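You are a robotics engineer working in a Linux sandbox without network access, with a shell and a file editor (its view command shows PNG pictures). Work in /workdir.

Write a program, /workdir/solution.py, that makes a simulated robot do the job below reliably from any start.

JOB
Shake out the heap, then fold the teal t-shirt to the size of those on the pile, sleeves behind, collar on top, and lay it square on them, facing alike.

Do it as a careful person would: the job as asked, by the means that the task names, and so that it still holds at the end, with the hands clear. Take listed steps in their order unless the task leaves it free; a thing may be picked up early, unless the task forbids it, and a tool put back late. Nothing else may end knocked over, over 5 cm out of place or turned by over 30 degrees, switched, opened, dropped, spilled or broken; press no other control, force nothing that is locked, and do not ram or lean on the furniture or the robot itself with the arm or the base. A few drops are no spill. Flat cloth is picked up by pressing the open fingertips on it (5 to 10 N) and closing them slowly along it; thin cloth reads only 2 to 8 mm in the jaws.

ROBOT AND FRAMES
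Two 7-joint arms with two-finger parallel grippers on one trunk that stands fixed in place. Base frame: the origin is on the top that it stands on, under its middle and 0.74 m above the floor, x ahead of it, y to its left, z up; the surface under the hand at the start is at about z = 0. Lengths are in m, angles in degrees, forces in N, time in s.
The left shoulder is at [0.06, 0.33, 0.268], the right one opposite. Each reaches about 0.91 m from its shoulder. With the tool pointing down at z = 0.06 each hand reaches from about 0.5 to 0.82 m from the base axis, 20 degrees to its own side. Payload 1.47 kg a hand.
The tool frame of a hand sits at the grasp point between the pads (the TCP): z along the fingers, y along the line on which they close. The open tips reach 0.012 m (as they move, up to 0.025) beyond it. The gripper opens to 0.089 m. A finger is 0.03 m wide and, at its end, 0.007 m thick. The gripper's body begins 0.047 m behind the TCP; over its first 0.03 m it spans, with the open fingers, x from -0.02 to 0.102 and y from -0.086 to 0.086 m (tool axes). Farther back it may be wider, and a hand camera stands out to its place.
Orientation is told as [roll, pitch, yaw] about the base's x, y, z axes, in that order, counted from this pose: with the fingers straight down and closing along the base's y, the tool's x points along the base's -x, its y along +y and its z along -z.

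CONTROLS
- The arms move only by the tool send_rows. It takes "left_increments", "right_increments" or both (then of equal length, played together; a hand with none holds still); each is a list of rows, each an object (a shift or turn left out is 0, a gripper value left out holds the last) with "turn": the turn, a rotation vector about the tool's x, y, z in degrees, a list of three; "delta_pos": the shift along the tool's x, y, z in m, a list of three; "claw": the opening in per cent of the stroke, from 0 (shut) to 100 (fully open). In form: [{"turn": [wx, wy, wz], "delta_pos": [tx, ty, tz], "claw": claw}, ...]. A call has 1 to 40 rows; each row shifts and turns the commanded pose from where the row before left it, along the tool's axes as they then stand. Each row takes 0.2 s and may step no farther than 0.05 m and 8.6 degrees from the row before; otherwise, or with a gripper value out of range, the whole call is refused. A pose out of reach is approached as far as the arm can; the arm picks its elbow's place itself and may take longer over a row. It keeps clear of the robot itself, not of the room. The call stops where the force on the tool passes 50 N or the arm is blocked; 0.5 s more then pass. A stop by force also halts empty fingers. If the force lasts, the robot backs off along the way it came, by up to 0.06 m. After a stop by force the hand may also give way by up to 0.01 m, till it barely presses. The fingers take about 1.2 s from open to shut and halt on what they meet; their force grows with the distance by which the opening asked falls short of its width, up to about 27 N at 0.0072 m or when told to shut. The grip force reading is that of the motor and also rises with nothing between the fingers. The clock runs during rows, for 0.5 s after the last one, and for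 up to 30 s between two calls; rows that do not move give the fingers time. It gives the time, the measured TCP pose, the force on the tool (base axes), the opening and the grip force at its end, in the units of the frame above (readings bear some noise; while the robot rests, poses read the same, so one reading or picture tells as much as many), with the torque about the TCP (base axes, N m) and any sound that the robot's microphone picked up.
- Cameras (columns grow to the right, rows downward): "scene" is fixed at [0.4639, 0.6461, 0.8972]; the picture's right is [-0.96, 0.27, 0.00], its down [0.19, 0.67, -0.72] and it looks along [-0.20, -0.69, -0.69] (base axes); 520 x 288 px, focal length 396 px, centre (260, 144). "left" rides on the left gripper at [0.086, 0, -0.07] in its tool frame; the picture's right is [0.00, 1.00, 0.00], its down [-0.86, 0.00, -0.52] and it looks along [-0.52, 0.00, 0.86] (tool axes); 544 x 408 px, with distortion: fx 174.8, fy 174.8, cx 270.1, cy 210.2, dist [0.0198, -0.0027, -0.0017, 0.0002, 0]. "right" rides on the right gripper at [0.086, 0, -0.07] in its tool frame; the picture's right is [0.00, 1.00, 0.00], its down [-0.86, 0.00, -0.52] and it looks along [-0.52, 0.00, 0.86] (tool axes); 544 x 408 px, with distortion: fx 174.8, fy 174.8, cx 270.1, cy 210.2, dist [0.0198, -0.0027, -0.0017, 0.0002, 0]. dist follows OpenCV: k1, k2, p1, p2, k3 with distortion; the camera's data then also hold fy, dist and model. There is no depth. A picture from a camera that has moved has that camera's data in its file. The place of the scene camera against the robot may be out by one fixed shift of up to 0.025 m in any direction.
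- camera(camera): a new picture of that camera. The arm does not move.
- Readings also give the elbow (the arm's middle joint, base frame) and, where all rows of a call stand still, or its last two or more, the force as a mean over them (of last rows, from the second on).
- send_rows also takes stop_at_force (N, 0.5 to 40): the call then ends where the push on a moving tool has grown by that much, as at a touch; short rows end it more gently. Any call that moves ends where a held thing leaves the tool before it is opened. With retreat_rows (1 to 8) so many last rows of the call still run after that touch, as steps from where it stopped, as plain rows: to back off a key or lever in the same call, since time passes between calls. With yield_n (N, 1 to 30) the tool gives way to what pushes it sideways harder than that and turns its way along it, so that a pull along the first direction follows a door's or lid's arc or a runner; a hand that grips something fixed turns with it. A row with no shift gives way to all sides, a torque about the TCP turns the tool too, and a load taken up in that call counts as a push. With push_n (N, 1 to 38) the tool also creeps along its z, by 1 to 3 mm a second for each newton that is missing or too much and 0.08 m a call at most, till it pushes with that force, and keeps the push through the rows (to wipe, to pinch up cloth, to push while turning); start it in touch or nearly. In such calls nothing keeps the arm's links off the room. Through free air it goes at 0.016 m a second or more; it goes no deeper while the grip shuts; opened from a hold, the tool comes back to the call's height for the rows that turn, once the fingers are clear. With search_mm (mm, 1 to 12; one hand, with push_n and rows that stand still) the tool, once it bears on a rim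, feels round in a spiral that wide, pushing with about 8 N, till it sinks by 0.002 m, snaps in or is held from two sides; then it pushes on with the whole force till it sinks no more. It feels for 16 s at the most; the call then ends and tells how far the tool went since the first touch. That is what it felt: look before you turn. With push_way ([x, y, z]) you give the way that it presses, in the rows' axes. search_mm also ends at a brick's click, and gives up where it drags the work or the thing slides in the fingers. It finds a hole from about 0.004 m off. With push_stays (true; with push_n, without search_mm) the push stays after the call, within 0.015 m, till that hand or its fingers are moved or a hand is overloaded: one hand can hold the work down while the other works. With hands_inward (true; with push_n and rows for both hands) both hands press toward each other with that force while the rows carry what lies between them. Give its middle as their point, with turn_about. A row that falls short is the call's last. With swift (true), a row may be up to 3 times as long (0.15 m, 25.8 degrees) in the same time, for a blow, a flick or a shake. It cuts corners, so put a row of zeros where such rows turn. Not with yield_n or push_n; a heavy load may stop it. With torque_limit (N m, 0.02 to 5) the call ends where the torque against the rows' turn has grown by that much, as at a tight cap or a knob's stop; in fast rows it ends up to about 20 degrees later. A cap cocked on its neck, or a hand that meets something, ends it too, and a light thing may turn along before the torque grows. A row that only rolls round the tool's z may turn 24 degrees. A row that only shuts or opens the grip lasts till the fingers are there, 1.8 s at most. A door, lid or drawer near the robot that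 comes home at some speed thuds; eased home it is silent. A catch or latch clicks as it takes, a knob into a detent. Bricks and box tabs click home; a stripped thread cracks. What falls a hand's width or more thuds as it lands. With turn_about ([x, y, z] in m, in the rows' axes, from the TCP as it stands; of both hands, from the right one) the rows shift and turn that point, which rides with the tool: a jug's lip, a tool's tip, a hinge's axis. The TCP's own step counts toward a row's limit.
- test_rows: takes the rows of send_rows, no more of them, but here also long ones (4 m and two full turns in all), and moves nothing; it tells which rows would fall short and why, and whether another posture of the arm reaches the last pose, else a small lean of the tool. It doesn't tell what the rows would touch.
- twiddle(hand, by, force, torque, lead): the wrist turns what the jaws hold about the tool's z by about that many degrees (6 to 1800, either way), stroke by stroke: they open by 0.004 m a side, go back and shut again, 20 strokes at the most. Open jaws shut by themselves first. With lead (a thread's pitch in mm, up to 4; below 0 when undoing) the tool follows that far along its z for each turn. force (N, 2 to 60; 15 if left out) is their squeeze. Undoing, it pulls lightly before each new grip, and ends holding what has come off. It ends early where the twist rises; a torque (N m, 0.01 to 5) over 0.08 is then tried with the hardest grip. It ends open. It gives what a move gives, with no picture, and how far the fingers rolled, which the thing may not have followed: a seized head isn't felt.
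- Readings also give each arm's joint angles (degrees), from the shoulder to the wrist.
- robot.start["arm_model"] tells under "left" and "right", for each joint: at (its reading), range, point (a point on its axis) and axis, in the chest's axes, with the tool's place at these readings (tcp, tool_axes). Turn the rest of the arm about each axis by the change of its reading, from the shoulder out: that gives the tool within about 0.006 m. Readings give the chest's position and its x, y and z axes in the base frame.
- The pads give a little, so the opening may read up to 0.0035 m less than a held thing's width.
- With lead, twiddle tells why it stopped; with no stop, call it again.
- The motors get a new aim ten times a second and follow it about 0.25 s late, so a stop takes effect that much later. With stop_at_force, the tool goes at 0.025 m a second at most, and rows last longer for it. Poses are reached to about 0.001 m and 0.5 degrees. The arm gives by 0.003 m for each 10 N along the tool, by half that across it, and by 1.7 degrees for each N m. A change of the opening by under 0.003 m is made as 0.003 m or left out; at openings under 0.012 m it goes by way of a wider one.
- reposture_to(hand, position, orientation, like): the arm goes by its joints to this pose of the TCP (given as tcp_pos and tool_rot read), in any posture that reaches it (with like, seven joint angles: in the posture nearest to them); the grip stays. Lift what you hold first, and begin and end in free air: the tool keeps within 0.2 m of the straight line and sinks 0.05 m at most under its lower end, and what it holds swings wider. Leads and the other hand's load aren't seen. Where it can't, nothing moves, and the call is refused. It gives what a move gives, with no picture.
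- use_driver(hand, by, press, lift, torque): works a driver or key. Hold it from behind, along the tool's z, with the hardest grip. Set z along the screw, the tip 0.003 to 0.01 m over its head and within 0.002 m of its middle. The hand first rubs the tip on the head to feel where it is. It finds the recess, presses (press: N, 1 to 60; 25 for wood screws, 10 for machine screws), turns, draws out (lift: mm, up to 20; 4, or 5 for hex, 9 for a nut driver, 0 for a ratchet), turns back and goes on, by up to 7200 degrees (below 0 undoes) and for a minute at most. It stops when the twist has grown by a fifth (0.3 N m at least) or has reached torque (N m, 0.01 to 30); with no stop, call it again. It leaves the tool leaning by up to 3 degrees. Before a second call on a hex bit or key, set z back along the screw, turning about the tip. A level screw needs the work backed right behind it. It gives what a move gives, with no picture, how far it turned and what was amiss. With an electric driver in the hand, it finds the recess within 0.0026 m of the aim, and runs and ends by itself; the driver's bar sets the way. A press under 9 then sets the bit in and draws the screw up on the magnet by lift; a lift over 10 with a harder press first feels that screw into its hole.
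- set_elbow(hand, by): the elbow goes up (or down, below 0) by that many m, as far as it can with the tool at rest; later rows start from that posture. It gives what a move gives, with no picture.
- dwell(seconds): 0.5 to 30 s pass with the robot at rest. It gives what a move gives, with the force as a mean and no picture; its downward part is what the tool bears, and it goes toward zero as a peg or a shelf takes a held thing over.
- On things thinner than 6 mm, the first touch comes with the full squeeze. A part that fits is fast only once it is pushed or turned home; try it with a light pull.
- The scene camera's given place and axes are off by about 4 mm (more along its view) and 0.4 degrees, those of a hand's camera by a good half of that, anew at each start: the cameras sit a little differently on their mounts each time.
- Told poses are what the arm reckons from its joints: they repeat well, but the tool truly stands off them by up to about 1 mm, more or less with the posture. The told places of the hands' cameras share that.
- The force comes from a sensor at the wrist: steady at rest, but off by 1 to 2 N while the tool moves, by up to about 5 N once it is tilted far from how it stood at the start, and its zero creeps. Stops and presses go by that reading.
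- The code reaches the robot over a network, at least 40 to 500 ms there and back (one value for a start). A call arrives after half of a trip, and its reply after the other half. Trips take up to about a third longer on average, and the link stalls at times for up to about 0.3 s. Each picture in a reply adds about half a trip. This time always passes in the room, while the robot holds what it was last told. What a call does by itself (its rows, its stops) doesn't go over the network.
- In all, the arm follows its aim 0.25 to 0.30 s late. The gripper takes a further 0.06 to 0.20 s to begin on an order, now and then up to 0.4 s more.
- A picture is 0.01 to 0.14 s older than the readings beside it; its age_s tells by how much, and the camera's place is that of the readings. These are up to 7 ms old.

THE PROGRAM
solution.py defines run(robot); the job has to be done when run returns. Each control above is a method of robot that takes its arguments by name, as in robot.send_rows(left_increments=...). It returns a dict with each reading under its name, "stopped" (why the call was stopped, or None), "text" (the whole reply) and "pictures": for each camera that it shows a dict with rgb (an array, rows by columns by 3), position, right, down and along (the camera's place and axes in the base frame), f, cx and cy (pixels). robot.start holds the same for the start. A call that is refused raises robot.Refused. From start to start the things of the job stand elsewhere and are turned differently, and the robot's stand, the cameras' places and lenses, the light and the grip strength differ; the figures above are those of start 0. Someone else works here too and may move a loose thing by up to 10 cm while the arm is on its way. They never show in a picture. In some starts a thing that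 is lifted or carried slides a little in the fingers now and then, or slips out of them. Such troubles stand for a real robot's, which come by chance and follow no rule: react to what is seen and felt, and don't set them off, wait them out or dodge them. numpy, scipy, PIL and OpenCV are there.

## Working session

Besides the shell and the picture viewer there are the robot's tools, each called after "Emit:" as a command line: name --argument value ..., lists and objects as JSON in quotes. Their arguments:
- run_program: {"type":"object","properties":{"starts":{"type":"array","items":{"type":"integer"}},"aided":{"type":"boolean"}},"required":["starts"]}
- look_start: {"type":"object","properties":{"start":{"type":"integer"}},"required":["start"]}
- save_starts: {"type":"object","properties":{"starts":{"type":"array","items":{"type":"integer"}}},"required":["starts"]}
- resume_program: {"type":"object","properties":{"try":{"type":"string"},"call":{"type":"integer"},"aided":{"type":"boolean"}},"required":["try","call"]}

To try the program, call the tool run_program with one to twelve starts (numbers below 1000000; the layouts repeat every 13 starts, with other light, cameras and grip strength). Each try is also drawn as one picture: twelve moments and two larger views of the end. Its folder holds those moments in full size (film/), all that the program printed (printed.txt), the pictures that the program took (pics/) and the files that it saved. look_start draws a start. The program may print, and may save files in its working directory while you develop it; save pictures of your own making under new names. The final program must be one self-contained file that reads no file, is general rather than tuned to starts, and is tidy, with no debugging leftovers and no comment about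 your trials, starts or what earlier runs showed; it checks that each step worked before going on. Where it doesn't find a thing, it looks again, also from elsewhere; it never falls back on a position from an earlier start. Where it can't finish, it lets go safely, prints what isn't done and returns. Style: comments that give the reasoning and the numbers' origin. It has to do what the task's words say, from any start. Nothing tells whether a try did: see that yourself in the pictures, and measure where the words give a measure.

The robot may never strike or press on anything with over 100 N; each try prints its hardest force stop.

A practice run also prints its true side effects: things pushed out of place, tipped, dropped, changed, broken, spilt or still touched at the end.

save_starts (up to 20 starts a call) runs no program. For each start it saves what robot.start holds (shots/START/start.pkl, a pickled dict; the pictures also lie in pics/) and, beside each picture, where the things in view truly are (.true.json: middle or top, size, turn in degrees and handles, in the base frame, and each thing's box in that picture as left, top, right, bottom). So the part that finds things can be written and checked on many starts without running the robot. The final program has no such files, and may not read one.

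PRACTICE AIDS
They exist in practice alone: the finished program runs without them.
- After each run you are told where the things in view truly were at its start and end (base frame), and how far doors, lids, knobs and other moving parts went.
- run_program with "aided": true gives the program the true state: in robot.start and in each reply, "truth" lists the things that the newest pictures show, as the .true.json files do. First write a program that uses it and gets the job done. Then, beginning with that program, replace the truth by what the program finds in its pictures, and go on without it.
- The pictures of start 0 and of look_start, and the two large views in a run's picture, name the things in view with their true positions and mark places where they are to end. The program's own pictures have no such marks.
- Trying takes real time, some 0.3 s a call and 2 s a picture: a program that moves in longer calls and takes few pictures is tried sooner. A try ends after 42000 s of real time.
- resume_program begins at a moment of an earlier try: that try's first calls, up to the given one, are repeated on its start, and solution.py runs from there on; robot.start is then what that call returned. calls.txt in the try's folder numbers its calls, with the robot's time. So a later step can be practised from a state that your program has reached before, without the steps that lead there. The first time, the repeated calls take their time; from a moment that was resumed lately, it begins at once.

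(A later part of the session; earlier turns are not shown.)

```bash
cd /workdir/dev; cat src/c_body.py
```

```text
# ---------------------------------------------------------------- moving the arms

def subdivide(waypoints, step, turn):
    """Poses along waypoints (... by m by 6), at most step m and turn degrees apart.

    All leading entries share the number of poses, so that two hands stay in time."""
    legs = np.diff(waypoints, axis=-2)
    need = np.maximum(np.linalg.norm(legs[..., :3], axis=-1) / step,
                      (np.abs(legs[..., 3]) + np.linalg.norm(legs[..., 4:], axis=-1)) / turn)
    counts = np.ceil(need.reshape(-1, need.shape[-1]).max(0) - 1e-6).astype(int)
    counts[-1] = max(counts[-1], 1)
    return np.concatenate([waypoints[..., i, None, :] + legs[..., i, None, :] * (np.arange(1, n + 1) / n)[:, None]
                           for i, n in enumerate(counts) if n], axis=-2)


def nearest(balls_a, balls_b):
    """Least gap between two arms' balls; leading axes broadcast."""
    squares = ((balls_a ** 2).sum(-1)[..., :, None] + (balls_b ** 2).sum(-1)[..., None, :]
               - 2 * balls_a @ balls_b.swapaxes(-1, -2))
    return (np.sqrt(np.maximum(squares, 0)) - Arm.WIDE_RADII[:, None] - Arm.WIDE_RADII).min((-1, -2))


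class Step:
    """One stretch of a hand's route: its choices and their drawbacks, in seconds.

    A route may begin with a fresh step, which brings an empty hand from anywhere, and from above,
    to one of the poses in choices (n by 6). In other steps (n by waypoints by 6) the hand turns
    evenly to the last waypoint's yaw and lean, which count from its bearing as it took the
    cloth. Waypoints that are places alone (n by waypoints by 3) leave the bearing as it is."""

    def __init__(self, choices, costs=0.0):
        self.choices = np.asarray(choices, float)
        self.costs = np.broadcast_to(costs, len(self.choices))
        self.fresh = self.choices.ndim == 2


STAY = Step(np.zeros((1, 0, 3)))
CLEAR = 0.09      # the height at which empty fingers travel, above the heap and the pile

# For each step the waypoints by hand; the least margin on the way; the cost; the postures in
# which fresh steps begin; and the balls of all postures on the way.
Plan = namedtuple("Plan", "legs margin cost starts swept")


class Routes:
    """The routes of one hand that are still in the running, step by step."""

    def __init__(self, body, hand):
        self.body, self.hand, self.arm = body, hand, body.arms[hand]
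        self.now = body.margins(hand, body.joints(hand))[0]
        self.begin(body.joints(hand)[None], body.aim[hand][None], body.taken_at[hand][None], np.zeros(1))

    def begin(self, q, poses, taken, cost):
        self.start, self.q, self.last, self.taken, self.cost = q, q, poses, taken, cost
        self.margin = np.ones(len(q))
        self.balls = np.zeros((len(q), 0, len(Arm.RADII), 3), np.float32)
        self.waypoints = []

    def worth_trying(self, poses):
        """Which poses leave the wrist, 0.27 m behind the fingertips, in reach and free."""
        wrists = poses[:, :3] - 0.27 * pose_axes(poses)[:, :, 2]
        reach = np.linalg.norm(wrists - self.arm.points[0], axis=1)
        room = np.minimum.reduce([self.body.room.clearance(wrists, 0.045), reach - 0.17, 0.74 - reach])
        return room >= min(0, room.max() - 0.01)

    def descents(self, step):
        """Begins anew above each choice of a fresh step, with the elbow swung three ways: it
        creeps to one side as the hand goes on, and may have to set off from the other."""
        worth = self.worth_trying(step.choices)
        ends, costs = (np.repeat(a[worth], 3, 0) for a in (step.choices, step.costs))
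        rolls = np.tile(np.radians([0, -40, 40]), worth.sum())
        over = ends.copy()
        over[:, 2] = np.maximum(over[:, 2], CLEAR)
        q = self.arm.reach(over, rolls)
        travel = np.abs(q - self.body.joints(self.hand))
        # With the upper arm upright the robot cannot set its roll, which then moves no elbow.
        unsure = travel[:, 2] * np.exp(-(q[:, 1] / 0.12) ** 2)
        self.now = self.body.WANTED_MARGIN
        self.begin(q, over, ends, 0.5 * travel.max(1) + np.abs(rolls) + 10 * unsure)
        return np.stack([over, ends], 1), np.arange(len(q)), costs

    def ways(self, step):
        """Every route continued by every choice, from its last pose on; whose continuation
        each is, and what the choice costs."""
        if step.fresh:
            return self.descents(step)
        parent, choice = np.divmod(np.arange(len(self.q) * len(step.choices)), len(step.choices))
        last, ends = self.last[parent], step.choices[choice]
        ways = np.repeat(last[:, None], 1 + ends.shape[1], 1)
        ways[:, 1:, :3] = ends[..., :3]
        if ends.shape[2] == 6:
            taken, end = self.taken[parent], ends[:, -1]
            end = pose_from(end[:, :3], pose_axes(end) @ TOOL_DOWN @ pose_axes(taken), end[:, 3] + taken[:, 3])
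            ways[..., 3:] = np.linspace(last[:, 3:], end[:, 3:], ways.shape[1], axis=1)
        worth = self.worth_trying(ways[:, -1])
        return ways[worth], parent[worth], step.costs[choice[worth]]

    def extend(self, ways, parent, cost, paths, partner=None, standing=None):
        """Keeps the best continuations. partner is the path of the other hand's fingers where
        that hand moves too, standing the other arm's balls where it has to stay as it is."""
        body = self.body
        q, nimble = self.arm.follow(self.q[parent], paths)
        margin, balls = body.margins(self.hand, q)
        short = np.linalg.norm(balls[..., -1, :] + TIP * pose_axes(paths)[..., 2] - paths[..., :3], axis=-1)
        margin = np.minimum(margin, 0.03 - 5 * short)
        # A hand in a tight spot may leave it: the shortfall is forgiven at first, unless it grows.
        fade = body.fade(self.balls.shape[1] + np.arange(paths.shape[1]))
        margin = margin + max(0, body.WANTED_MARGIN - self.now) * fade * (margin > self.now - 0.001)
        if standing is not None:
            margin = np.minimum(margin, nearest(balls, standing))
        margin = margin.min(1)
        # Joint travel stands for time. Near a singular posture the joints race and the real
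        # arm may go another way than foreseen, so such routes are made dear.
        travel = np.abs(np.diff(np.concatenate([self.q[parent, None], q], 1), axis=1)).max(2).sum(1)
        cost = (cost + self.cost[parent] + body.penalty(margin) + travel / 1.5
                + 12 * np.maximum(0, 1 - nimble.min(1) / 0.035) ** 2 + 4 * (q[..., 5].min(1) < 0))
        if partner is not None:
            # Two hands that each keep to their side of the middle between them cannot meet.
            apart = paths[..., :3] - partner
            apart /= np.linalg.norm(apart, axis=-1, keepdims=True) + 1e-9
            near = balls[:, :, Arm.WRIST:] - (paths[..., None, :3] + partner[:, None]) / 2
            side = (np.einsum("ntbi,nti->ntb", near, apart) - Arm.RADII[Arm.WRIST:]).min((1, 2))
            cost += 30 * np.maximum(0, 0.01 - side)
        # A beginning that looks dear now may be the only one that can go on, so the best few are
        # kept for each swing of the elbow and each third of the last joint's range.
        order = np.argsort(cost)
        order = order[cost[order] < cost[order[0]] + 50]
        family = np.round(self.start[parent[order]][:, [2, 6]] / np.radians([40, 120])) @ [1, 3]
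        keep = np.concatenate([order[family == f][:18 // len(set(family))] for f in set(family)])
        keep = keep[np.argsort(cost[keep])]
        old = parent[keep]
        self.waypoints = [w[old] for w in self.waypoints] + [ways[keep, 1:]]
        self.balls = np.concatenate([self.balls[old], balls[keep]], 1)
        self.margin = np.minimum(self.margin[old], margin[keep])
        self.start, self.taken = self.start[old], self.taken[old]
        self.q, self.last, self.cost = q[keep, -1], ways[keep, -1], cost[keep]


class Body:
    """The two arms: absolute poses, routes that are checked against the room, and pictures."""

    WANTED_MARGIN = 0.025    # more clearance than this earns a route nothing
    LEAST_MARGIN = 0.002

    def __init__(self, robot, room):
        self.robot, self.room = robot, room
        self.reading = dict(robot.start)
        chest = np.array(robot.start["chest position"])
        self.arms = {h: Arm(robot.start["arm_model"][h], chest) for h in HANDS}
        self.aim = {h: self.measured(h) for h in HANDS}
        self.taken_at = dict(self.aim)
        self.holding = set()
        # The postures of rest, turned every way that the room allows, and their balls.
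        turns = np.radians(np.arange(-105, 106, 15))
        q = np.repeat(Arm.RESTS, len(turns), 0)
        q[:, 0] = np.tile(turns, len(Arm.RESTS))
        self.rests = {}
        for hand in HANDS:
            margin, balls = self.margins(hand, q)
            self.rests[hand] = q[margin > 0.01], balls[margin > 0.01]

    def measured(self, hand, near_yaw=0.0):
        turn = Rotation.from_euler("xyz", self.reading[hand + "_tool_rot"], degrees=True)
        axes = turn.as_matrix() @ TOOL_DOWN
        return pose_from(self.reading[hand + "_tcp_pos"] + TIP * axes[:, 2], axes, near_yaw)

    def joints(self, hand):
        return np.radians(self.reading[hand + "_joint angles"])

    def balls(self, hand):
        return self.arms[hand].balls(self.joints(hand))

    def gap(self, hand):
        return self.reading[hand + "_finger_gap"]

    def force(self, hand):
        return np.array(self.reading[hand + "_wrist_force"])

    def picture(self, camera):
        return self.robot.camera(camera=camera)["pictures"][camera]

    # ---- checking routes

    def margins(self, hand, q):
        """The room that postures q leave, and their balls.

        Nearness to a joint's limit counts as lack of room, too: 1 degree as 2 mm."""
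        arm = self.arms[hand]
        balls = arm.balls(q)
        spare = np.degrees(np.minimum(q - arm.limits[:, 0], arm.limits[:, 1] - q))
        spare[..., 3] = np.minimum(spare[..., 3], np.degrees(q[..., 3]) - 30)   # a stretched elbow

        def from_column(base):
            return from_segment(balls, [*base, 0], [*base, 0.30]) - 0.068 - Arm.RADII

        # The fingers (the last ball) are meant to touch the table.
        gaps = [self.room.clearance(balls, Arm.RADII)[..., 1:], (balls[..., 2] - Arm.RADII + 0.01)[..., :-1],
                from_column(arm.base)[..., Arm.WRIST:], from_column(self.arms[OTHER[hand]].base) - 0.012,
                0.002 * (spare - 4)]
        return np.minimum.reduce([g.min(-1) for g in gaps]), balls

    def penalty(self, margin):
        return (100 * np.maximum(0, self.WANTED_MARGIN - margin)
                + (margin < self.LEAST_MARGIN) * (100 - 1000 * margin))

    @staticmethod
    def fade(index):
        return np.clip(1.3 - 0.3 * index, 0, 1)

    def search(self, steps):
        """The best Plan through steps (by hand: a list for one, or two lists of equal length)."""
        hands = list(steps)
        routes = [Routes(self, h) for h in hands]
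        for pair in zip(*steps.values()):
            ways, parents, costs = zip(*(r.ways(step) for r, step in zip(routes, pair)))
            longest = max(2, *(w.shape[1] for w in ways))
            ways = [np.pad(w, [(0, 0), (0, longest - w.shape[1]), (0, 0)], "edge") for w in ways]
            both = np.concatenate(ways)
            paths = subdivide(both, 0.06, 22)
            if any(step.fresh for step in pair):
                paths = np.concatenate([both[:, :1], paths], 1)
            paths = np.split(paths, [len(ways[0])])
            for i, hand in enumerate(hands):
                # An idle, empty hand is not looked at here: it will make way.
                other = ({"partner": paths[1 - i][..., :3].mean(0)} if len(hands) == 2
                         else {"standing": self.balls(OTHER[hand])} if OTHER[hand] in self.holding else {})
                routes[i].extend(ways[i], parents[i], costs[i], paths[i], **other)
        if len(hands) == 1:
            # An idle arm needs some posture of rest that is clear of the whole route.
            idle = self.rests[OTHER[hands[0]]][1]
            between = np.array([nearest(balls[:, None], idle).min(0).max() for balls in routes[0].balls])
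            between += OTHER[hands[0]] in self.holding
            total = routes[0].cost + self.penalty(between)
            picks = [np.argmin(total)]
            margin, cost = min(routes[0].margin[picks[0]], between[picks[0]]), total.min()
        else:
            a, b = routes
            between = np.array([nearest(balls, b.balls).min(1) for balls in a.balls])
            total = a.cost[:, None] + b.cost + self.penalty(between)
            picks = np.unravel_index(np.argmin(total), total.shape)
            margin, cost = min(a.margin[picks[0]], b.margin[picks[1]], between[picks]), total[picks]
        chosen = list(zip(hands, routes, picks))
        legs = [{h: r.waypoints[k][i] for h, r, i in chosen} for k in range(len(routes[0].waypoints))]
        return Plan(legs, margin, cost, {h: r.start[i] for h, r, i in chosen if steps[h][0].fresh},
                    np.concatenate([r.balls[i] for _, r, i in chosen]))

    def plan(self, steps, what):
        """As search, but fails where even the best route has no room."""
        plan = self.search(steps)
        if plan.margin < self.LEAST_MARGIN:
            raise Failure(f"the arms have no room for {what}")
        return plan

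    # ---- taking empty hands from posture to posture

    def joint_way(self, hand, start, goal, other):
        """Postures that lead on straight lines from start to goal, past the other arm's balls;
        None where none are found."""
        def margins(q):
            margin, balls = self.margins(hand, q)
            over_cloth = (balls[..., 2] - Arm.RADII)[..., Arm.WRIST:].min(-1) - 0.05
            return np.minimum.reduce([margin, over_cloth, nearest(balls, other)])

        if nearest(self.arms[hand].balls(goal), other) < self.LEAST_MARGIN:
            return None
        direct = margins(np.linspace(start, goal, 25))
        # The way cannot be roomier than its ends.
        tight = max(0, self.WANTED_MARGIN - min(direct[0], direct[-1]))
        if direct.min() > min(0.012, self.WANTED_MARGIN - tight - 0.002):
            return [goal]
        # Otherwise two postures on the way are drawn in toward a rest, and shaken up.
        chance = np.random.default_rng(0)
        for count, shaking in ((300, 0.12), (900, 0.4)):
            shares = np.sort(chance.random((count, 2, 1)), 1) + chance.normal(0, 0.25, (count, 1, 7))
            via = start + np.clip(shares, 0, 1) * (goal - start)
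            rests = Arm.RESTS[chance.integers(len(Arm.RESTS), size=(count, 1))]
            drawn_in = np.minimum(1, 1.5 * chance.random((count, 2, 1))) * [0, 1, 0, 1, 1, 1, 0]
            via += (rests - via) * drawn_in + chance.normal(0, shaking, (count, 1, 7))
            ways = np.concatenate([np.tile(start, (count, 1, 1)), via, np.tile(goal, (count, 1, 1))], 1)
            margin = margins(np.linspace(ways[:, :-1], ways[:, 1:], 10, axis=2)).min((1, 2))
            good = margin > min(self.LEAST_MARGIN, self.WANTED_MARGIN - tight - 0.001)
            if good.any():
                cost = np.abs(np.diff(ways, axis=1)).max(2).sum(1) + 3 * self.penalty(margin + tight)
                return list(ways[good][np.argmin(cost[good]), 1:])
        return None

    def rest(self, hand, avoid):
        """A posture of rest that is easy to get to and well clear of the arms in avoid (their balls)."""
        now = self.joints(hand)
        q = np.vstack([self.rests[hand][0], self.rests[hand][0] + [0, 0, 0, 0, 0, 0, now[6] / 2]])
        margin, balls = self.margins(hand, np.linspace(now, q, 7))
        apart = nearest(balls[-1, :, None], avoid).min(1)
        return q[np.argmin(np.abs(q - now).max(1) + self.penalty(np.minimum(margin[-1], apart))
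                           + 30 * np.maximum(0, 0.08 - apart) + 2 * (margin.min(0) < 0.012))]

    def begin(self, plan):
        """Takes the arms to where plan begins, and an idle arm out of its way."""
        now = {h: self.joints(h) for h in HANDS}
        goals = {**now, **plan.starts}
        free = [h for h in HANDS if h not in self.holding]
        rests = {}
        for hand in free:
            other = OTHER[hand]
            coming = self.arms[other].balls(np.linspace(now[other], goals[other], 8))
            idle = hand not in plan.legs[0]
            rests[hand] = self.rest(hand, np.concatenate([coming, plan.swept]) if idle else coming)
            if idle and nearest(np.concatenate([coming, plan.swept]), self.balls(hand)).min() < 0.05:
                goals[hand] = rests[hand]
        orders = [[(h, goals[h]), (OTHER[h], goals[OTHER[h]])] for h in HANDS]
        orders += [[(h, rests[h]), (OTHER[h], goals[OTHER[h]]), (h, goals[h])] for h in free]
        found = []
        for order in orders:
            at, moves = dict(now), []
            for hand, goal in order:
                other = self.arms[OTHER[hand]].balls(at[OTHER[hand]])
                way = self.joint_way(hand, at[hand], goal, other) if goal is not at[hand] else []
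                if way is None:
                    break
                at[hand], moves = goal, moves + [(hand, q) for q in way]
            else:
                found.append(moves)
                if len(moves) <= 3:
                    break
        if not found:
            raise Failure("the arms are in each other's way")
        for hand, q in min(found, key=len):
            self.reposture(hand, q)
        for hand in plan.starts:
            self.aim[hand] = self.measured(hand, plan.legs[0][hand][-1, 3])

    def reposture(self, hand, q, halvings=2):
        tip, tool = (a[0] for a in self.arms[hand].forward(q[None])[:2])
        try:
            reply = self.robot.reposture_to(
                hand=hand, position=(tip - TIP * tool[:, 2]).tolist(), like=np.degrees(q).tolist(),
                orientation=Rotation.from_matrix(tool @ TOOL_DOWN).as_euler("xyz", degrees=True).tolist())
        except self.robot.Refused as refusal:
            # The robot refuses a swing that strays far from the straight line; its halves stray less.
            if not halvings:
                raise Failure(str(refusal)) from None
            for part in ((self.joints(hand) + q) / 2, q):
                self.reposture(hand, part, halvings - 1)
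            return
        self.reading.update(reply)
        self.aim[hand] = self.measured(hand)
        if reply["stopped"]:
            raise Failure(reply["stopped"])

    # ---- sending rows

    def send(self, paths, openings=None, **options):
        """Plays poses, one a row. openings maps a hand to one opening in m, or one for each row."""
        count = len(next(iter(paths.values())))
        for first in range(0, count, 40):
            rows = {}
            for hand, path in paths.items():
                poses = np.vstack([self.aim[hand], path[first:first + 40]])
                back = pose_axes(poses).swapaxes(1, 2)
                tcp = poses[:, :3] - TIP * back[:, 2]
                shifts = (back[:-1] @ np.diff(tcp, axis=0)[..., None])[..., 0]
                turns = Rotation.from_matrix(back[:-1] @ back[1:].swapaxes(1, 2)).as_rotvec(degrees=True)
                rows[hand] = [{"delta_pos": s.tolist(), "turn": t.tolist()} for s, t in zip(shifts, turns)]
                if openings and hand in openings:
                    for row, opening in zip(rows[hand], np.broadcast_to(openings[hand], count)[first:]):
                        row["claw"] = float(np.clip(100 * opening / STROKE, 0, 100))
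                self.aim[hand] = poses[-1]
            reply = self.robot.send_rows(**{h + "_increments": r for h, r in rows.items()}, **options)
            self.reading.update(reply)
            stopped = reply["stopped"]
            for hand in paths:
                now = self.measured(hand, self.aim[hand][3])
                short = np.linalg.norm((now - self.aim[hand])[:3])
                if short > 0.02 and "push_n" not in options:
                    stopped = stopped or f"the {hand} hand fell short of its goal"
                # Under load the arm gives way, so there the pose asked for is the better guess.
                if stopped or "push_n" in options or short > 0.01 or np.linalg.norm(self.force(hand)) < 3:
                    self.aim[hand] = now
            if stopped:
                return stopped
        return None

    def move(self, legs, openings=None, speed=0.22, rest=0, **options):
        """Goes through the waypoints of legs at speed (m/s), then stands still for rest rows."""
        hands = list(legs[0])
        ways = {h: self.aim[h][None] for h in hands}
        for leg in legs:
            count = len(next(iter(leg.values())))
            ways = {h: np.vstack([way, leg[h] if h in leg else way[[-1] * count]]) for h, way in ways.items()}
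        ways = np.array(list(ways.values()))
        swift = speed > 0.225
        # A row lasts 0.2 s, and may turn by 8.6 degrees (a swift one by 25.8).
        paths = subdivide(ways, speed * 0.2, 20 if swift else 8.2)
        if swift:
            # Half steps at both ends, so that the hand sets off and arrives gently.
            first, last = (ways[:, :1] + paths[:, :1]) / 2, paths[:, -1:]
            before = paths[:, -2:-1] if paths.shape[1] > 1 else first
            paths = np.concatenate([first, paths[:, :-1], (before + last) / 2, last], 1)
            options["swift"] = True
        paths = np.concatenate([paths] + [paths[:, -1:]] * rest, 1)
        return self.send(dict(zip(hands, paths)), openings, **options)

    def go(self, legs, openings=None, **options):
        """As move, for moves that nothing should stop."""
        stopped = self.move(legs, openings, **options)
        if stopped:
            raise Failure(stopped)

    def grip(self, openings):
        """Only opens or shuts; such a row lasts till the fingers are there."""
        self.send({h: self.aim[h][None] for h in openings}, openings)
```

```bash
cd /workdir/dev; cat src/d_sight.py src/e_steps.py src/f_shirt.py src/g_pile.py
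```

```text
# ---------------------------------------------------------------- seeing the table from above

CELL = 0.002                                # the size of a cell of the top view, about one pixel
CAMERA_PLACE = np.array([0.086, 0, -0.095])  # a hand camera from the fingertips, and its axes
CAMERA_AXES = np.array([[0, 1, 0], [-0.856, 0, -0.517], [-0.517, 0, 0.856]])


def tealness(rgb):
    """Green over red: about 0.7 on the shirts, in light and shade, and under 0.2 on all else."""
    rgb = cv2.GaussianBlur(rgb, (0, 0), 0.7).astype(np.float32)
    return (rgb[..., 1] - rgb[..., 0]) / (rgb[..., 1] + 8)


def warmth(rgb):
    """Red over blue: about 0.8 on the print, 0.45 on the wooden board, near 0 on the table."""
    rgb = cv2.GaussianBlur(rgb, (0, 0), 0.7).astype(np.float32)
    return (rgb[..., 0] - rgb[..., 2]) / (rgb[..., 0] + 8)


def covered_by_arms(picture, balls, radii):
    mask = np.zeros(picture["rgb"].shape[:2], np.uint8)
    ring = np.stack([np.cos(np.arange(12) * np.pi / 6), np.sin(np.arange(12) * np.pi / 6)], 1)
    for centre, radius in zip(balls, radii):
        ray = centre - picture["position"]
        if ray @ picture["along"] < 0.2 * np.linalg.norm(ray):
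            continue
        side = unit(np.cross(ray, picture["down"]))
        u, v, _ = project(picture, centre + radius * ring @ [side, unit(np.cross(ray, side))])
        outline = np.clip(np.stack([u, v], 1), -2000, 2000).astype(np.int32)
        cv2.fillPoly(mask, [cv2.convexHull(outline)], 1)
    return mask > 0


class TopView:
    """Pictures laid onto a level plane. Rows run away from the wall, columns to the right."""

    def __init__(self, room, shots, height=0.004):
        self.room = room
        self.shots = shots
        self.origin = np.array([-0.03, -0.08])     # depth and run of the first cell
        depth, run = np.meshgrid(np.arange(-0.03, room.DEPTH + 0.06, CELL),
                                 np.arange(-0.08, room.LENGTH + 0.02, CELL), indexing="ij")
        self.xy = room.place(depth[..., None], run[..., None])
        points = np.dstack([self.xy, np.full(depth.shape, height)])
        self.rgb = np.zeros(depth.shape + (3,), np.uint8)
        self.teal = np.zeros(depth.shape, np.float32)
        self.warm = np.zeros(depth.shape, np.float32)
        self.least_teal = np.full(depth.shape, 9, np.float32)
        best = np.zeros(depth.shape)
        for picture, hidden in shots:
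            rgb, seen = sample(picture, picture["rgb"], points, hidden)
            teal = tealness(rgb)
            # Each cell is taken from the picture that looks down on it most steeply.
            rays = picture["position"] - points
            steep = seen * rays[..., 2] / np.linalg.norm(rays, axis=2)
            use = steep > best
            best = np.maximum(best, steep)
            self.rgb[use], self.teal[use], self.warm[use] = rgb[use], teal[use], warmth(rgb)[use]
            self.least_teal[seen] = np.minimum(self.least_teal, np.maximum(teal, warmth(rgb) - 0.2))[seen]
        self.seen = best > 0
        self.least_teal[~self.seen] = 0

    def cell(self, xy):
        """Row and column (not rounded) of base frame points."""
        return (np.stack([self.room.depth(xy), self.room.run(xy)], -1) - self.origin) / CELL

    def at(self, image, xy):
        rc = np.rint(self.cell(xy)).astype(int)
        return image[np.clip(rc[..., 0], 0, image.shape[0] - 1), np.clip(rc[..., 1], 0, image.shape[1] - 1)]

    def cloth_parts(self, without=False):
        """The patches of cloth, the largest first, each with the share of wood around it."""
        labels, count = ndimage.label(ndimage.binary_opening((self.least_teal > 0.33) & ~np.asarray(without)))
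        bare = self.seen & (self.teal < 0.25)
        wood = self.warm > np.median(self.warm[bare]) + 0.17
        sizes = np.bincount(labels.ravel(), minlength=count + 1)[1:] * CELL ** 2
        parts = []
        for k in np.argsort(-sizes)[:np.sum(sizes > 0.006)]:
            mask = ndimage.binary_fill_holes(labels == k + 1)
            ring = ndimage.binary_dilation(mask, iterations=6) & ~mask & bare
            parts.append((mask, wood[ring].sum() / max(ring.sum(), 1)))
        return parts


class Eyes:
    """Takes the hand cameras to where they see a stretch of the table."""

    def __init__(self, body):
        self.body = body
        self.lens = {h: body.robot.start["pictures"][h] for h in HANDS}
        self.blind = {h: own_gripper(self.lens[h]) for h in HANDS}

    def shot(self, hand):
        """A picture, and the pixels in it that the robot itself covers."""
        picture = self.body.picture(hand)
        own = Arm.WRIST
        balls = np.vstack([self.body.balls(OTHER[hand]), self.body.balls(hand)[:own]])
        radii = np.concatenate([Arm.RADII, Arm.RADII[:own]]) + 0.005
        return picture, self.blind[hand] | covered_by_arms(picture, balls, radii)

    def viewpoints(self, hand, points, centres, heights=(0.30, 0.37)):
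        """A step to poses with the camera over one of centres, dearer the more of points it misses."""
        goals = np.array([pose(c, z, yaw, -tilt * direction(yaw))
                          for c in centres for z in heights for tilt in (0, 14, 28)
                          for yaw in self.body.room.angle + np.arange(-180, 180, 45)])
        axes = pose_axes(goals)
        cameras = goals[:, :3].copy()
        goals[:, :3] -= axes @ CAMERA_PLACE
        targets = np.column_stack([points, np.zeros(len(points))])
        costs = []
        for camera, tool in zip(cameras, axes):
            right, down, along = CAMERA_AXES @ tool.T
            u, v, seen = project({**self.lens[hand], "position": camera, "right": right,
                                  "down": down, "along": along}, targets)
            seen[seen] = ~self.blind[hand][v[seen].astype(int), u[seen].astype(int)]
            slant = np.linalg.norm(targets[:, :2] - camera[:2], axis=1) / camera[2]
            costs.append(25 * (1 - seen.mean()) + 3 * slant.mean())
        # The arm may not be able to turn the hand every way, so the best of each yaw are kept.
        order = (np.argsort(np.reshape(costs, (-1, 8)), axis=0)[:12] * 8 + np.arange(8)).ravel()
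        return Step(goals[order], np.array(costs)[order])


# ---------------------------------------------------------------- steps that routes are made of

def leans(*sizes):
    return np.array([(0, 0)] + [size * direction(d) for size in sizes for d in range(0, 360, 45)])


HIGH_LEANS = leans(25, 45, 65, 85)     # under the shelf a raised hand has to lie nearly level
LOW_LEANS = leans(15, 30, 45, 60)


def pitches(way, sizes, sideways=(0,)):
    """Leans toward way (below 0: away from it), which turn held cloth about its own edge."""
    return np.array([size * way + side * across(way) for size in sizes for side in sideways])


def through(points, turn=0.0, twists=(0,), choices=HIGH_LEANS, weight=1.0, liked=(0, 0)):
    """A step through points that ends turned by turn and any of twists, with any lean in choices."""
    ends = np.array([[turn + twist, *lean] for twist in twists for lean in choices])
    ways = np.zeros((len(ends), len(points), 6))
    ways[..., :3], ways[..., 3:] = points, ends[:, None]
    costs = np.abs(ends[:, 0] - turn) + np.linalg.norm(ends[:, 1:] - liked, axis=1)
    return Step(ways, weight * costs / 60)


def arc(start, end, height, count=6):
    """Points on an arch from start to end (each x, y, z) that rises by height."""
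    angles = np.pi * np.arange(1, count + 1) / count
    points = start + (np.asarray(end) - start) * (1 - np.cos(angles))[:, None] / 2
    points[:, 2] += height * np.sin(angles)
    return points


class Pinch:
    """A place to pinch cloth. The fingers stand open along the line out, around middle.

    They meet at point. With one_sided, that is where the inner finger stands, and the outer one
    sweeps the cloth's edge up to it, so that the rest of the cloth is not drawn along."""

    HOVER = 0.007

    def __init__(self, middle, out, opening=0.034, one_sided=False, twists=(0,), lean=(0, 0), surface=0.003):
        self.middle, self.out, self.opening = np.asarray(middle, float), unit(out), opening
        self.reach = opening / 2 if one_sided else 0.0
        self.point = self.middle - self.reach * self.out
        self.twists, self.lean, self.surface = twists, lean, surface

    def approach(self):
        """A step to just over the cloth.

        The hand may tilt about the closing line only, so that both fingers touch alike; their
        lower corners, 0.012 m from the middle, then come first."""
        ways, costs = [], []
        for twist in self.twists:
            for yaw in heading(self.out) + twist + np.array([-90, 90]):
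                for tilt in (0, -12, 12, -24, 24, -36, 36):
                    z = self.surface + self.HOVER + 0.012 * abs(np.sin(np.radians(tilt)))
                    ways.append(pose(self.middle, z, yaw, tilt * direction(yaw)))
                    costs.append(np.sum((ways[-1][4:] - self.lean) ** 2) / 18 ** 2 + abs(twist) / 20)
        return Step(ways, costs)


# ---------------------------------------------------------------- the shirt's shape

class Outline:
    """The outline of the flat shirt, as measured in top views: x across from its middle, y down
    from the collar's tips. Each stretch is named after the part that it bounds."""

    HALF = [("collar", 0, 0.012), ("collar", 0.033, 0.009), ("collar", 0.052, 0.0),
            ("shoulder", 0.066, 0.013), ("sleeve", 0.136, 0.042), ("sleeve", 0.195, 0.072),
            ("sleeve", 0.247, 0.106), ("sleeve", 0.203, 0.188), ("side", 0.163, 0.180),
            ("side", 0.154, 0.26), ("hem", 0.150, 0.42), (None, 0, 0.42)]
    LENGTH, HALF_WIDTH = 0.42, 0.152
    PRINT = 0.135        # y of the print on the chest

    def __init__(self):
        points, normals, names = [], [], []
        for (name, *a), (_, *b) in zip(self.HALF, self.HALF[1:]):
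            step = np.subtract(b, a)
            count = max(1, round(np.linalg.norm(step) / 0.008))
            points += [a + step * (k + 0.5) / count for k in range(count)]
            normals += [-across(unit(step))] * count
            names += [name] * count
        self.points = np.vstack([points, np.multiply(points, [-1, 1])])
        self.normals = np.vstack([normals, np.multiply(normals, [-1, 1])])
        self.names = np.array(names * 2)

    def top_edge(self, x):
        """y of the shoulder line at x."""
        return np.interp(abs(x), *np.array([p[1:] for p in self.HALF[:7]]).T)


OUTLINE = Outline()


class Frame:
    """Axes on the table for a flat thing: y runs along down, x a quarter turn to its right.

    So on a shirt that lies face down, x points to its wearer's left."""

    def __init__(self, origin, down):
        self.origin, self.down = np.asarray(origin, float), unit(down)
        self.side = -across(self.down)

    def at(self, x, y):
        return self.origin + np.multiply.outer(x, self.side) + np.multiply.outer(y, self.down)

    def local(self, points):
        return (points - self.origin) @ np.array([self.side, self.down]).T


# The shirt's frame; the sign of x on the side that was matched; how well the outline meets the
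# rim in all (0 to 1), and for each part of that side.
Match = namedtuple("Match", "frame side score parts")


class Cloth:
    """The shirt's silhouette in a top view."""

    def __init__(self, view, mask):
        self.view, self.mask = view, mask
        self.points = view.xy[mask]
        self.area = mask.sum() * CELL ** 2
        self.centre = self.points.mean(0)
        coloured = view.xy[mask & (view.warm > 0.5)]
        self.print = coloured.mean(0) if len(coloured) * CELL ** 2 > 4e-5 else None
        inside, outside = ndimage.distance_transform_edt(mask), ndimage.distance_transform_edt(~mask)
        self.distance = ndimage.gaussian_filter((outside - inside + mask - 0.5) * CELL, 1.0)
        by_depth, by_run = np.gradient(ndimage.gaussian_filter(self.distance, 1.5), CELL)
        self.outward = -by_depth[..., None] * view.room.ahead - by_run[..., None] * view.room.left
        self.rim = mask & (inside < 1.2)

    def tip_near(self, point, inset):
        """Where to pinch the tip at a point of the rim, and the way that it points. The place
        lies inset within the rim, if the tip is wide enough, so that both fingers stand on cloth."""
        away = np.linalg.norm(self.points - point, axis=1)
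        fit = np.minimum(-self.distance[self.mask], inset) - 0.2 * away - (away > away.min() + 2 * inset)
        return self.points[np.argmax(fit)], unit(point - self.points[away < away.min() + 0.07].mean(0))

    def farthest(self, way):
        reach = self.points @ way
        return self.points[reach > reach.max() - 0.004].mean(0)

    def edge(self, point, out, within=0.05):
        """Where the cloth ends on the line through point along out, over a finger's width."""
        along, beside = ((self.points - point) @ np.array([out, across(out)]).T).T
        near = (np.abs(along) < within)
        ends = [along[near & (np.abs(beside - b) < 0.004)].max(initial=-within) for b in (-0.01, 0, 0.01)]
        return point + out * np.median(ends)

    def sharpest(self, count=6):
        """Points of the rim with the least cloth around them: most often sleeves and corners."""
        around = ndimage.gaussian_filter(self.mask.astype(np.float32), 0.022 / CELL)[self.rim]
        found = []
        for point in self.view.xy[self.rim][np.argsort(around)]:
            if len(found) < count and all(np.linalg.norm(point - other) > 0.05 for other in found):
                found.append(point)
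        return found

    def agreement(self, placings, slack):
        """How well each point of the outline meets the rim (0 to 1), for placings (n by 3: the
        collar's place and the heading toward the hem)."""
        down = direction(placings[:, 2]).T
        axes = np.stack([-across(down.T).T, down], 1)
        points = placings[:, None, :2] + OUTLINE.points @ axes
        facing = (self.view.at(self.outward, points) * (OUTLINE.normals @ axes)).sum(-1)
        return np.exp(-(self.view.at(self.distance, points) / slack) ** 2) * np.clip((facing - 0.6) / 0.3, 0, 1)

    def match(self):
        """The side of the shirt that lies flattest."""
        return max((self.match_side(side) for side in (-1, 1)), key=lambda match: match.score)

    def match_side(self, side):
        """Lays the outline on the silhouette so that most of one side meets the rim. Collar,
        shoulder and sleeve count most, as folds may mimic the straight parts."""
        own = OUTLINE.points[:, 0] * side > 0
        weights = {"collar": (2, 2), "shoulder": (1, 2), "sleeve": (0.3, 1.5), "side": (0, 0.7), "hem": (0.3, 0.7)}
        weight = np.array([weights[name][int(mine)] for name, mine in zip(OUTLINE.names, own)])
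        rim, outward = self.view.xy[self.rim][::3], self.outward[self.rim][::3]
        facing = np.degrees(np.arctan2(outward[:, 1], outward[:, 0]))
        # The middles of collar and cuff are tried at each point of the rim.
        placings = []
        for mark in ([0, 0.012], [side * 0.225, 0.147]):
            k = np.argmin(np.linalg.norm(OUTLINE.points - mark, axis=1))
            for turn in range(-20, 21, 5):
                down = facing + turn + 90 - heading(OUTLINE.normals[k])
                offset = OUTLINE.points[k, 0] * direction(down - 90) + OUTLINE.points[k, 1] * direction(down)
                placings.append(np.column_stack([rim - offset.T, down]))
        placings = np.vstack(placings)
        steps = np.stack(np.meshgrid(*[[-1, 0, 1]] * 3), -1).reshape(-1, 3) * [1, 1, 250]
        for keep, step, slack in ((60, 0.006, 0.014), (30, 0.004, 0.011), (10, 0.002, 0.009), (4, 0.001, 0.009)):
            best = placings[np.argsort(self.agreement(placings, slack) @ weight)[-keep:]]
            placings = (best[:, None] + step * steps).reshape(-1, 3)
        best = placings[np.argmax(self.agreement(placings, 0.009) @ weight)]
        meets = self.agreement(best[None], 0.012)[0]
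        return Match(Frame(best[:2], direction(best[2])), side, meets @ weight / weight.sum(),
                     {name: meets[(OUTLINE.names == name) & own].mean() for name in weights})


# ---------------------------------------------------------------- the pile

def rectangle(points):
    """Middle, direction of the longer side, width and length of the least rectangle round points."""
    middle, (a, b), angle = cv2.minAreaRect(points.astype(np.float32))
    return np.array(middle), direction(angle + 90 * (b > a)), min(a, b) + CELL, max(a, b) + CELL


def crossing(starts, ends):
    """The point nearest to some lines."""
    flats = [np.eye(3) - np.outer(unit(b - a), unit(b - a)) for a, b in zip(starts, ends)]
    return np.linalg.solve(sum(flats), sum(flat @ a for flat, a in zip(flats, starts)))


class Pile:
    """The folded shirts on their board. The frame starts in the middle of the collar's end."""

    BOARD = 0.02      # how far the board stands out around them

    def __init__(self, room, shots):
        """From two pictures, the first taken from straight above, where no side of it shows."""
        prints = []
        for shot in shots:
            view, mask = self.patch(room, shot, 0.05)
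            spot = mask & ndimage.binary_erosion(view.warm > 0.55)
            if spot.sum() * CELL ** 2 < 3e-4:
                raise Failure("the print on the pile's top shirt was not seen")
            prints.append(above(view.xy[spot].mean(0), 0.05))
        kite = crossing([picture["position"] for picture, _ in shots], prints)
        self.top = kite[2]
        # The top shirt is widest about half its thickness below its top.
        view, mask = self.patch(room, shots[0], self.top - 0.012)
        self.middle, along, self.width, self.length = rectangle(view.xy[mask])
        whole = view.seen[ndimage.binary_dilation(mask, iterations=2) & ~mask].mean() > 0.93
        if not (whole and 0.015 < self.top < 0.15 and mask.sum() * CELL ** 2 > 0.85 * self.width * self.length):
            note("bad pile", view=view, whole=whole, top=self.top, w=self.width, l=self.length, a=mask.sum() * CELL ** 2)
            raise Failure("the pile was not seen whole")
        # The print lies on the chest, beyond the middle as seen from the collar.
        down = along * np.sign((kite[:2] - self.middle) @ along)
        self.frame = Frame(self.middle - down * self.length / 2, down)

    @staticmethod
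    def patch(room, shot, height):
        view = TopView(room, [shot], height)
        on_wood = [mask for mask, wood in view.cloth_parts() if wood > 0.2]
        if not on_wood:
            raise Failure("the pile was not found")
        return view, on_wood[0]

    def outside(self, points):
        """How far points lie outside it, seen from above."""
        beyond = np.abs(self.frame.local(points[..., :2]) - [0, self.length / 2]) - [self.width / 2, self.length / 2]
        return np.linalg.norm(np.maximum(beyond, 0), axis=-1)

    def distance(self, points):
        return np.hypot(self.outside(points), np.maximum(points[..., 2] - self.top, 0))

    def corners(self):
        return self.frame.at(np.array([-1, 1, 1, -1]) * self.width / 2, np.array([0, 0, 1, 1]) * self.length)
```

```bash
cd /workdir/dev; cat dbg.py; cat var1.py; cat mkh.py; cat crop.py vs.py big.py; ls /workdir /workdir/tries 2>/dev/null | head -80
```

```text
# ======== development logging (not part of the final program)
import time as _time, pickle as _pickle
from PIL import Image as _Image
_T0=_time.time()
_LOG=[None]; _R=[None]
def print(*a):
    if _LOG[0] is None: _LOG[0]=open('log.txt','w')
    _LOG[0].write(' '.join(str(x) for x in a)+'\n'); _LOG[0].flush()
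class Logged:
    def __init__(s,robot):
        s.r=robot; s.start=robot.start; s.Refused=robot.Refused; s.n=0; s.truth=robot.start.get('truth'); s.clock=0; _R[0]=s; s.job=None
    def __getattr__(s,name):
        f=getattr(s.r,name)
        def call(**kw):
            if s.clock>V.get('limit',1e9): raise SystemExit('time limit')
            try: r=f(**kw)
            except s.Refused as e: print('REFUSED',name,str(e)[:150]); raise
            s.n+=1
            if r.get('truth'): s.truth=r['truth']
            if name=='camera': return r
            s.clock=r.get('clock')
            line=f"[{s.n}] t={r.get('clock')} real={_time.time()-_T0:.0f}"+(' repost' if name=='reposture_to' else '')
            for h in HANDS:
                if h+'_increments' in kw or kw.get('hand')==h:
                    line+=f" | {h[0].upper()} {_tab(r[h+'_tcp_pos'])} F{r[h+'_wrist_force']} g{r[h+'_finger_gap']*1000:.1f}"
            if r.get('stopped'): line+=' STOP '+r['stopped'][:110]
            for k in r:
                if 'joints allow' not in k and not k.startswith(('left_','right_','chest','stopped')) and k not in('text','pictures','clock','truth'): line+=' ## %s: %s'%(k[:50],str(r[k])[:70])
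            print(line)
            with open('state.txt','a') as fh: fh.write(repr({'n':s.n,'kw':kw,**{k:v for k,v in r.items() if k not in('text','pictures')}})+'\n')
            return r
        return call
    def shirt(s):
        for t in s.truth or []:
            if t['name']=='teal t-shirt': return t
def _tab(p):
    j=_R[0].job
    return '(%.3f %.3f %.3f)'%((j.room.depth(p),j.room.run(p),p[2]) if j else tuple(p))
_NV=[0]
def _fmt(v):
    if isinstance(v,(float,np.floating)): return '%.3f'%v
    if isinstance(v,Pile): return 'mid %s w%.3f l%.3f top%.3f yaw%.1f'%(v.middle.round(3),v.width,v.length,v.top,heading(-v.frame.down)-90)
    if isinstance(v,Frame): return _tab([*v.origin,0])+' %.1f'%wrap(heading(v.down)-_R[0].job.room.angle)
    if isinstance(v,Match): return _fmt(v.frame)+' side%d s%.2f '%(v.side,v.score)+' '.join('%.2f'%x for x in v.parts.values())
    if isinstance(v,Cloth): return 'A%.3f print%d'%(v.area,v.print is not None)
    if isinstance(v,dict) and ('collar',1) in v: return ' '.join('%s %.2f %.2f'%(k[:4],v[k,-1],v[k,1]) for k in('collar','shoulder','sleeve','side','hem'))
    return str(v)
def note(tag,view=None,photos=False,**more):
    robot=_R[0]; t=robot.shirt()
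    line='    '+tag+' '+' '.join(f'{k}={_fmt(v)}' for k,v in more.items())
    if tag=='plan': line+=' cpu %.0f'%_time.process_time()
    if t and (not more or view): line+=' | h '+' '.join(_tab(c) for c in t['own_corners'])+' n '+_tab(t['neck'])+f" open {t['lies_open']} top {t['top_z']}"
    if view is not None or (photos and V.get('photos')):
        _NV[0]+=1; name=f"v{_NV[0]:02d}_{tag.replace(' ','_')}"; line+=' -> '+name
    print(line)
    if view is not None:
        im=view.rgb.copy(); pt=lambda m:tuple(int(round(x)) for x in view.cell(np.asarray(m)[:2])[::-1])
        if t:
            for k,c in enumerate(t['own_corners']+[t['neck']]): cv2.putText(im,'hhssn'[k],np.add(pt(c),(-3,3)),0,0.35,(255,255,0),1)
        _Image.fromarray(im).save(name+'.png')
        _pickle.dump({'shots':view.shots,'corner':view.room.corner,'angle':view.room.angle,'truth':t,'all':robot.truth},open(name+'.pkl','wb'))
    elif photos and V.get('photos'):
        ims=[robot.camera(camera=c)['pictures'][c]['rgb'] for c in ('left','right','scene')]
        _Image.fromarray(np.hstack([np.pad(i,[(0,408-min(408,i.shape[0])),(0,0),(0,0)])[:408] for i in ims])).save(name+'.jpg',quality=92)

COMMON=dict(photos=True,limit=330)
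_K=('press','close','end','fold_across','rise','hem_hands','hem_across','hem_rise','carry','bite')
VARIANTS={i:dict(zip(_K,v)) for i,v in {
0:(7,6,.085,1,.07,1,1,.09,'fold',.035),
1:(7,6,.085,0,.07,1,0,.09,'side',.035),
2:(9,6,.085,1,.11,2,0,.12,'fold',.05),
3:(7,10,.06,0,.07,2,0,.09,'side',.05),
4:(9,10,.085,1,.07,1,0,.15,'side',.035),
5:(7,6,.085,0,.11,2,0,.09,'side',.025),
6:(9,6,.06,1,.07,1,1,.06,'fold',.065),
7:(7,10,.085,1,.11,2,1,.12,'fold',.025),
8:(9,10,.085,0,.07,2,0,.12,'fold',.035),
9:(7,6,.06,1,.07,2,0,.09,'side',.035),
10:(9,6,.085,0,.11,1,1,.15,'fold',.05),
12:(7,10,.085,1,.07,2,0,.12,'fold',.035),
}.items()}
"""mkh.py variants.py -> harness.py (picks the variant by the layout's pile position)"""
import sys,pickle
P=pickle.load(open('/workdir/dev/piles.pkl','rb'))
open('/workdir/dev/harness.py','w').write(open(sys.argv[1]).read()+'''
_PILES=%r
def run(robot):
    L=Logged(robot)
    key=robot.start['left_joint angles']+robot.start['right_joint angles']
    i=min(_PILES,key=lambda k:np.abs(np.subtract(_PILES[k],key)).sum())
    V.update(COMMON); V.update(VARIANTS.get(i,{})); print('layout',i,V)
    try:
        L.job=Job(L); L.job.run()
    except (Failure,SystemExit) as f:
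        print('END',f)
    except Exception:
        import traceback; print('CRASH',traceback.format_exc())
'''%{i:(lambda s:list(s['left_joint angles'])+list(s['right_joint angles']))(pickle.load(open(f'/workdir/shots/{i}/start.pkl','rb'))) for i in range(13)})
import sys,os
from PIL import Image, ImageDraw
a=sys.argv[1:]; cols=4; box=(40,0,400,260); z=1
while a[0].startswith('-'):
    if a[0]=='-c': cols=int(a[1])
    if a[0]=='-b': box=eval(a[1])
    if a[0]=='-z': z=float(a[1])
    a=a[2:]
ims=[Image.open(f).convert('RGB').crop(box) for f in a]; ims=[i.resize((int(i.width*z),int(i.height*z)),Image.LANCZOS) for i in ims]; w,h=ims[0].size
W=Image.new('RGB',(w*min(cols,len(ims)),h*((len(ims)+cols-1)//cols)))
for k,(i,f) in enumerate(zip(ims,a)):
    ImageDraw.Draw(i).text((3,h-12),f.split('/')[-2]+' '+os.path.basename(f)[:-4],fill=(255,255,0)); W.paste(i,((k%cols)*w,(k//cols)*h))
W.save('/workdir/dev/m.png')
"""vs.py NNN tag [starts]: prints the last view file after each line with tag (before the next plan/match/measure)"""
import sys,glob,re
def views(run,tag,before=False):
    L=open(run+'/log.txt').read().split('\n'); out=[]; prev=None
    for i,l in enumerate(L):
        if l.strip().startswith('view'): prev=l.split('-> ')[1]
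        if re.search(tag,l):
            v=None
            for m in L[i+1:]:
                m=m.strip()
                if m.startswith('view'): v=m.split('-> ')[1]
                elif v and m.startswith(('match','measure','length','plan')): break
            if v: out+=[run+'/'+x+'.png' for x in ([prev,v] if before else [v])]
    return out
if __name__=='__main__':
    runs=sorted(glob.glob('/workdir/runs/%s*'%sys.argv[1]),key=lambda f:int(f.split('start')[1]))
    print(' '.join(f for r in runs for f in views(r,sys.argv[2],len(sys.argv)>3)))
import fake,pickle,sys,numpy as np,cv2
from PIL import Image
G=fake.load()
def view(f,height=0.004):
    D=pickle.load(open(f,'rb')); room=G['Room'](D['corner'],D['angle']); return G['TopView'](room,D['shots'],height),D
if __name__=='__main__':
    ims=[]
    for f in sys.argv[1:]:
        D=pickle.load(open('../runs/'+f+'.pkl','rb')); room=G['Room'](D['corner'],D['angle'])
        d,r=np.meshgrid(np.arange(-.02,.42,.0008),np.arange(.1,.68,.0008),indexing='ij'); P=np.dstack([room.place(d[...,None],r[...,None]),np.full(d.shape,.003)])
        im=np.zeros(d.shape+(3,),np.uint8); best=np.zeros(d.shape)
        for p,h in D['shots']:
            rgb,seen=G['sample'](p,p['rgb'],P,h); ray=p['position']-P; s=seen*ray[...,2]/np.linalg.norm(ray,axis=2); im[s>best]=rgb[s>best]; best=np.maximum(best,s)
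        im=np.clip(im*1.5,0,255).astype(np.uint8)
        for x in np.arange(.1,.68,.05): cv2.line(im,(int((x-.1)/.0008),0),(int((x-.1)/.0008),8),(255,0,0))
        ims.append(im)
    if len(ims)%2: ims.append(ims[0]*0)
    Image.fromarray(np.vstack([np.hstack(ims[i:i+2]) for i in range(0,len(ims),2)])).save('m.png')
/workdir:
dev
pics
runs
shots
solution.py
start0
```

```bash
cd /workdir/dev; ls ../runs | grep 010; python3 sm.py 010; ls ../runs/010*start9/ | tr '\n' ' '
```

```text
010_start0
010_start1
010_start10
010_start12
010_start2
010_start3
010_start4
010_start5
010_start6
010_start7
010_start8
010_start9
0 t 181 real 3060 : M.027/.31 L.47 S.45 M.081/.52p S.34 M.095/.66 A SIDE [.206x.428x.844] THE HEM [.204x.247x.850] ON PILE
1 t 331 real 5252 : M.028/.27 L.37 S.38 M.107/.44 L.47 S.45 M.088/.72p S.34 M.081/.49 M.081/.49 S.35 M.061/.41 L.45 S.45 M.089/.75p S.35 END time limit
2 t 280 real 5152 : M.027/.29 L.37 S.39 M.057/.54 L.45 S.45 M.099/.74 S.33 M.110/.75p S.35 M.104/.55 A SIDE [.176x.434x.867] THE HEM [.176x.184x.818] ON PILE
3 t 332 real 5749 : M.027/.29 L.36 S.36 M.068/.47 L.25 L.32 L.34 L.37 S.41 M.067/.44 L.47 S.45 M.095/.77 S.33 END time limit
4 t 332 real 5580 : M.028/.31 L.36 S.34 M.051/.43 L.38 S.41 STOP( stopped in row 8 (right hand): the held thin) FAILED why=stopped in row 8 (right hand): the held thing lef M.034/.42 L.36 S.39 M.081/.52p S.32 M.076/.41 M.076/.41 L.41 S.45 M.092/.76 S.33 END time limit
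5 t 332 real 5033 : M.026/.25 L.39 S.42 M.062/.41 REFUSED reposture_to it found no way there; nothing moved REFUSED reposture_to it found no way there; nothing moved REFUSED reposture_to it found no way there; nothing moved FAILED why=it found no way there; nothing moved M.062/.42 L.44 S.45 M.087/.56 L.43 S.44 M.097/.43 L.39 S.40 M.075/.42 L.41 END time limit
6 t 330 real 5514 : no pile pile was not seen whole M.028/.33 L.41 S.42 M.093/.44 L.46 S.45 M.079/.37 L.33 L.38 S.42 M.070/.50 L.40 S.45 M.086/.62 S.35 M.090/.60p L.44 END time limit
7 t 242 real 3700 : M.028/.29 L.40 S.42 M.087/.68p S.35 M.086/.57 A SIDE [.203x.425x.790] THE HEM [.184x.318x.779] ON PILE
8 t 331 real 5445 : M.028/.34 L.32 L.33 L.38 S.40 M.053/.38 L.44 S.45 M.086/.58 L.47 S.45 M.093/.71p S.35 M.100/.70 A SIDE [.173x.422x.819] THE HEM [.184x.204x.793] END time limit
9 t 168 real 3037 : M.028/.33 L.41 S.45 M.078/.67p S.35 M.106/.66 A SIDE [.189x.446x.884] THE HEM [.198x.198x.879] ON PILE
10 t 331 real 5437 : M.024/.25 L.41 S.41 M.063/.42 L.44 S.45 M.092/.72p S.35 M.073/.48 M.073/.48 L.43 S.45 M.095/.78p S.34 M.084/.54 M.084/.54 L.46 S.45 M.072/.73 S.33 END time limit
12 t 209 real 3737 : M.028/.30 L.43 S.45 M.081/.72p S.35 M.102/.68 A SIDE [.190x.434x.865] THE HEM [.209x.185x.829] ON PILE
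calls.txt film film.png log.txt pics printed.txt solution.py state.txt v01_view.pkl v01_view.png v02_view.pkl v02_view.png v03_view.pkl v03_view.png v04_stretched.jpg v05_spread.jpg v06_view.pkl v06_view.png v07_folded_a_side.jpg v08_view.pkl v08_view.png v09_folded_the_hem.jpg v10_view.pkl v10_view.png v11_packet_pinched.jpg v12_packet_up.jpg v13_over_pile.jpg v14_on_pile.jpg v15_end.pkl v15_end.png 
```

```bash
cd /workdir/dev; for s in 0 2 7 8 9 12; do ls ../runs/010_start$s/v*.png | tail -5 | tr '\n' ' '; echo; done | sed 's#../runs/##g'; python3 big.py 010_start9/v06_view 010_start9/v08_view 010_start9/v10_view 010_start9/v03_view
```

```text
010_start0/v03_view.png 010_start0/v06_view.png 010_start0/v08_view.png 010_start0/v10_view.png 010_start0/v15_end.png 
010_start2/v08_view.png 010_start2/v11_view.png 010_start2/v13_view.png 010_start2/v15_view.png 010_start2/v20_end.png 
010_start7/v03_view.png 010_start7/v06_view.png 010_start7/v08_view.png 010_start7/v10_view.png 010_start7/v15_end.png 
010_start8/v09_view.png 010_start8/v10_view.png 010_start8/v13_view.png 010_start8/v15_view.png 010_start8/v17_view.png 
010_start9/v03_view.png 010_start9/v06_view.png 010_start9/v08_view.png 010_start9/v10_view.png 010_start9/v15_end.png 
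010_start12/v03_view.png 010_start12/v06_view.png 010_start12/v08_view.png 010_start12/v10_view.png 010_start12/v15_end.png 
```

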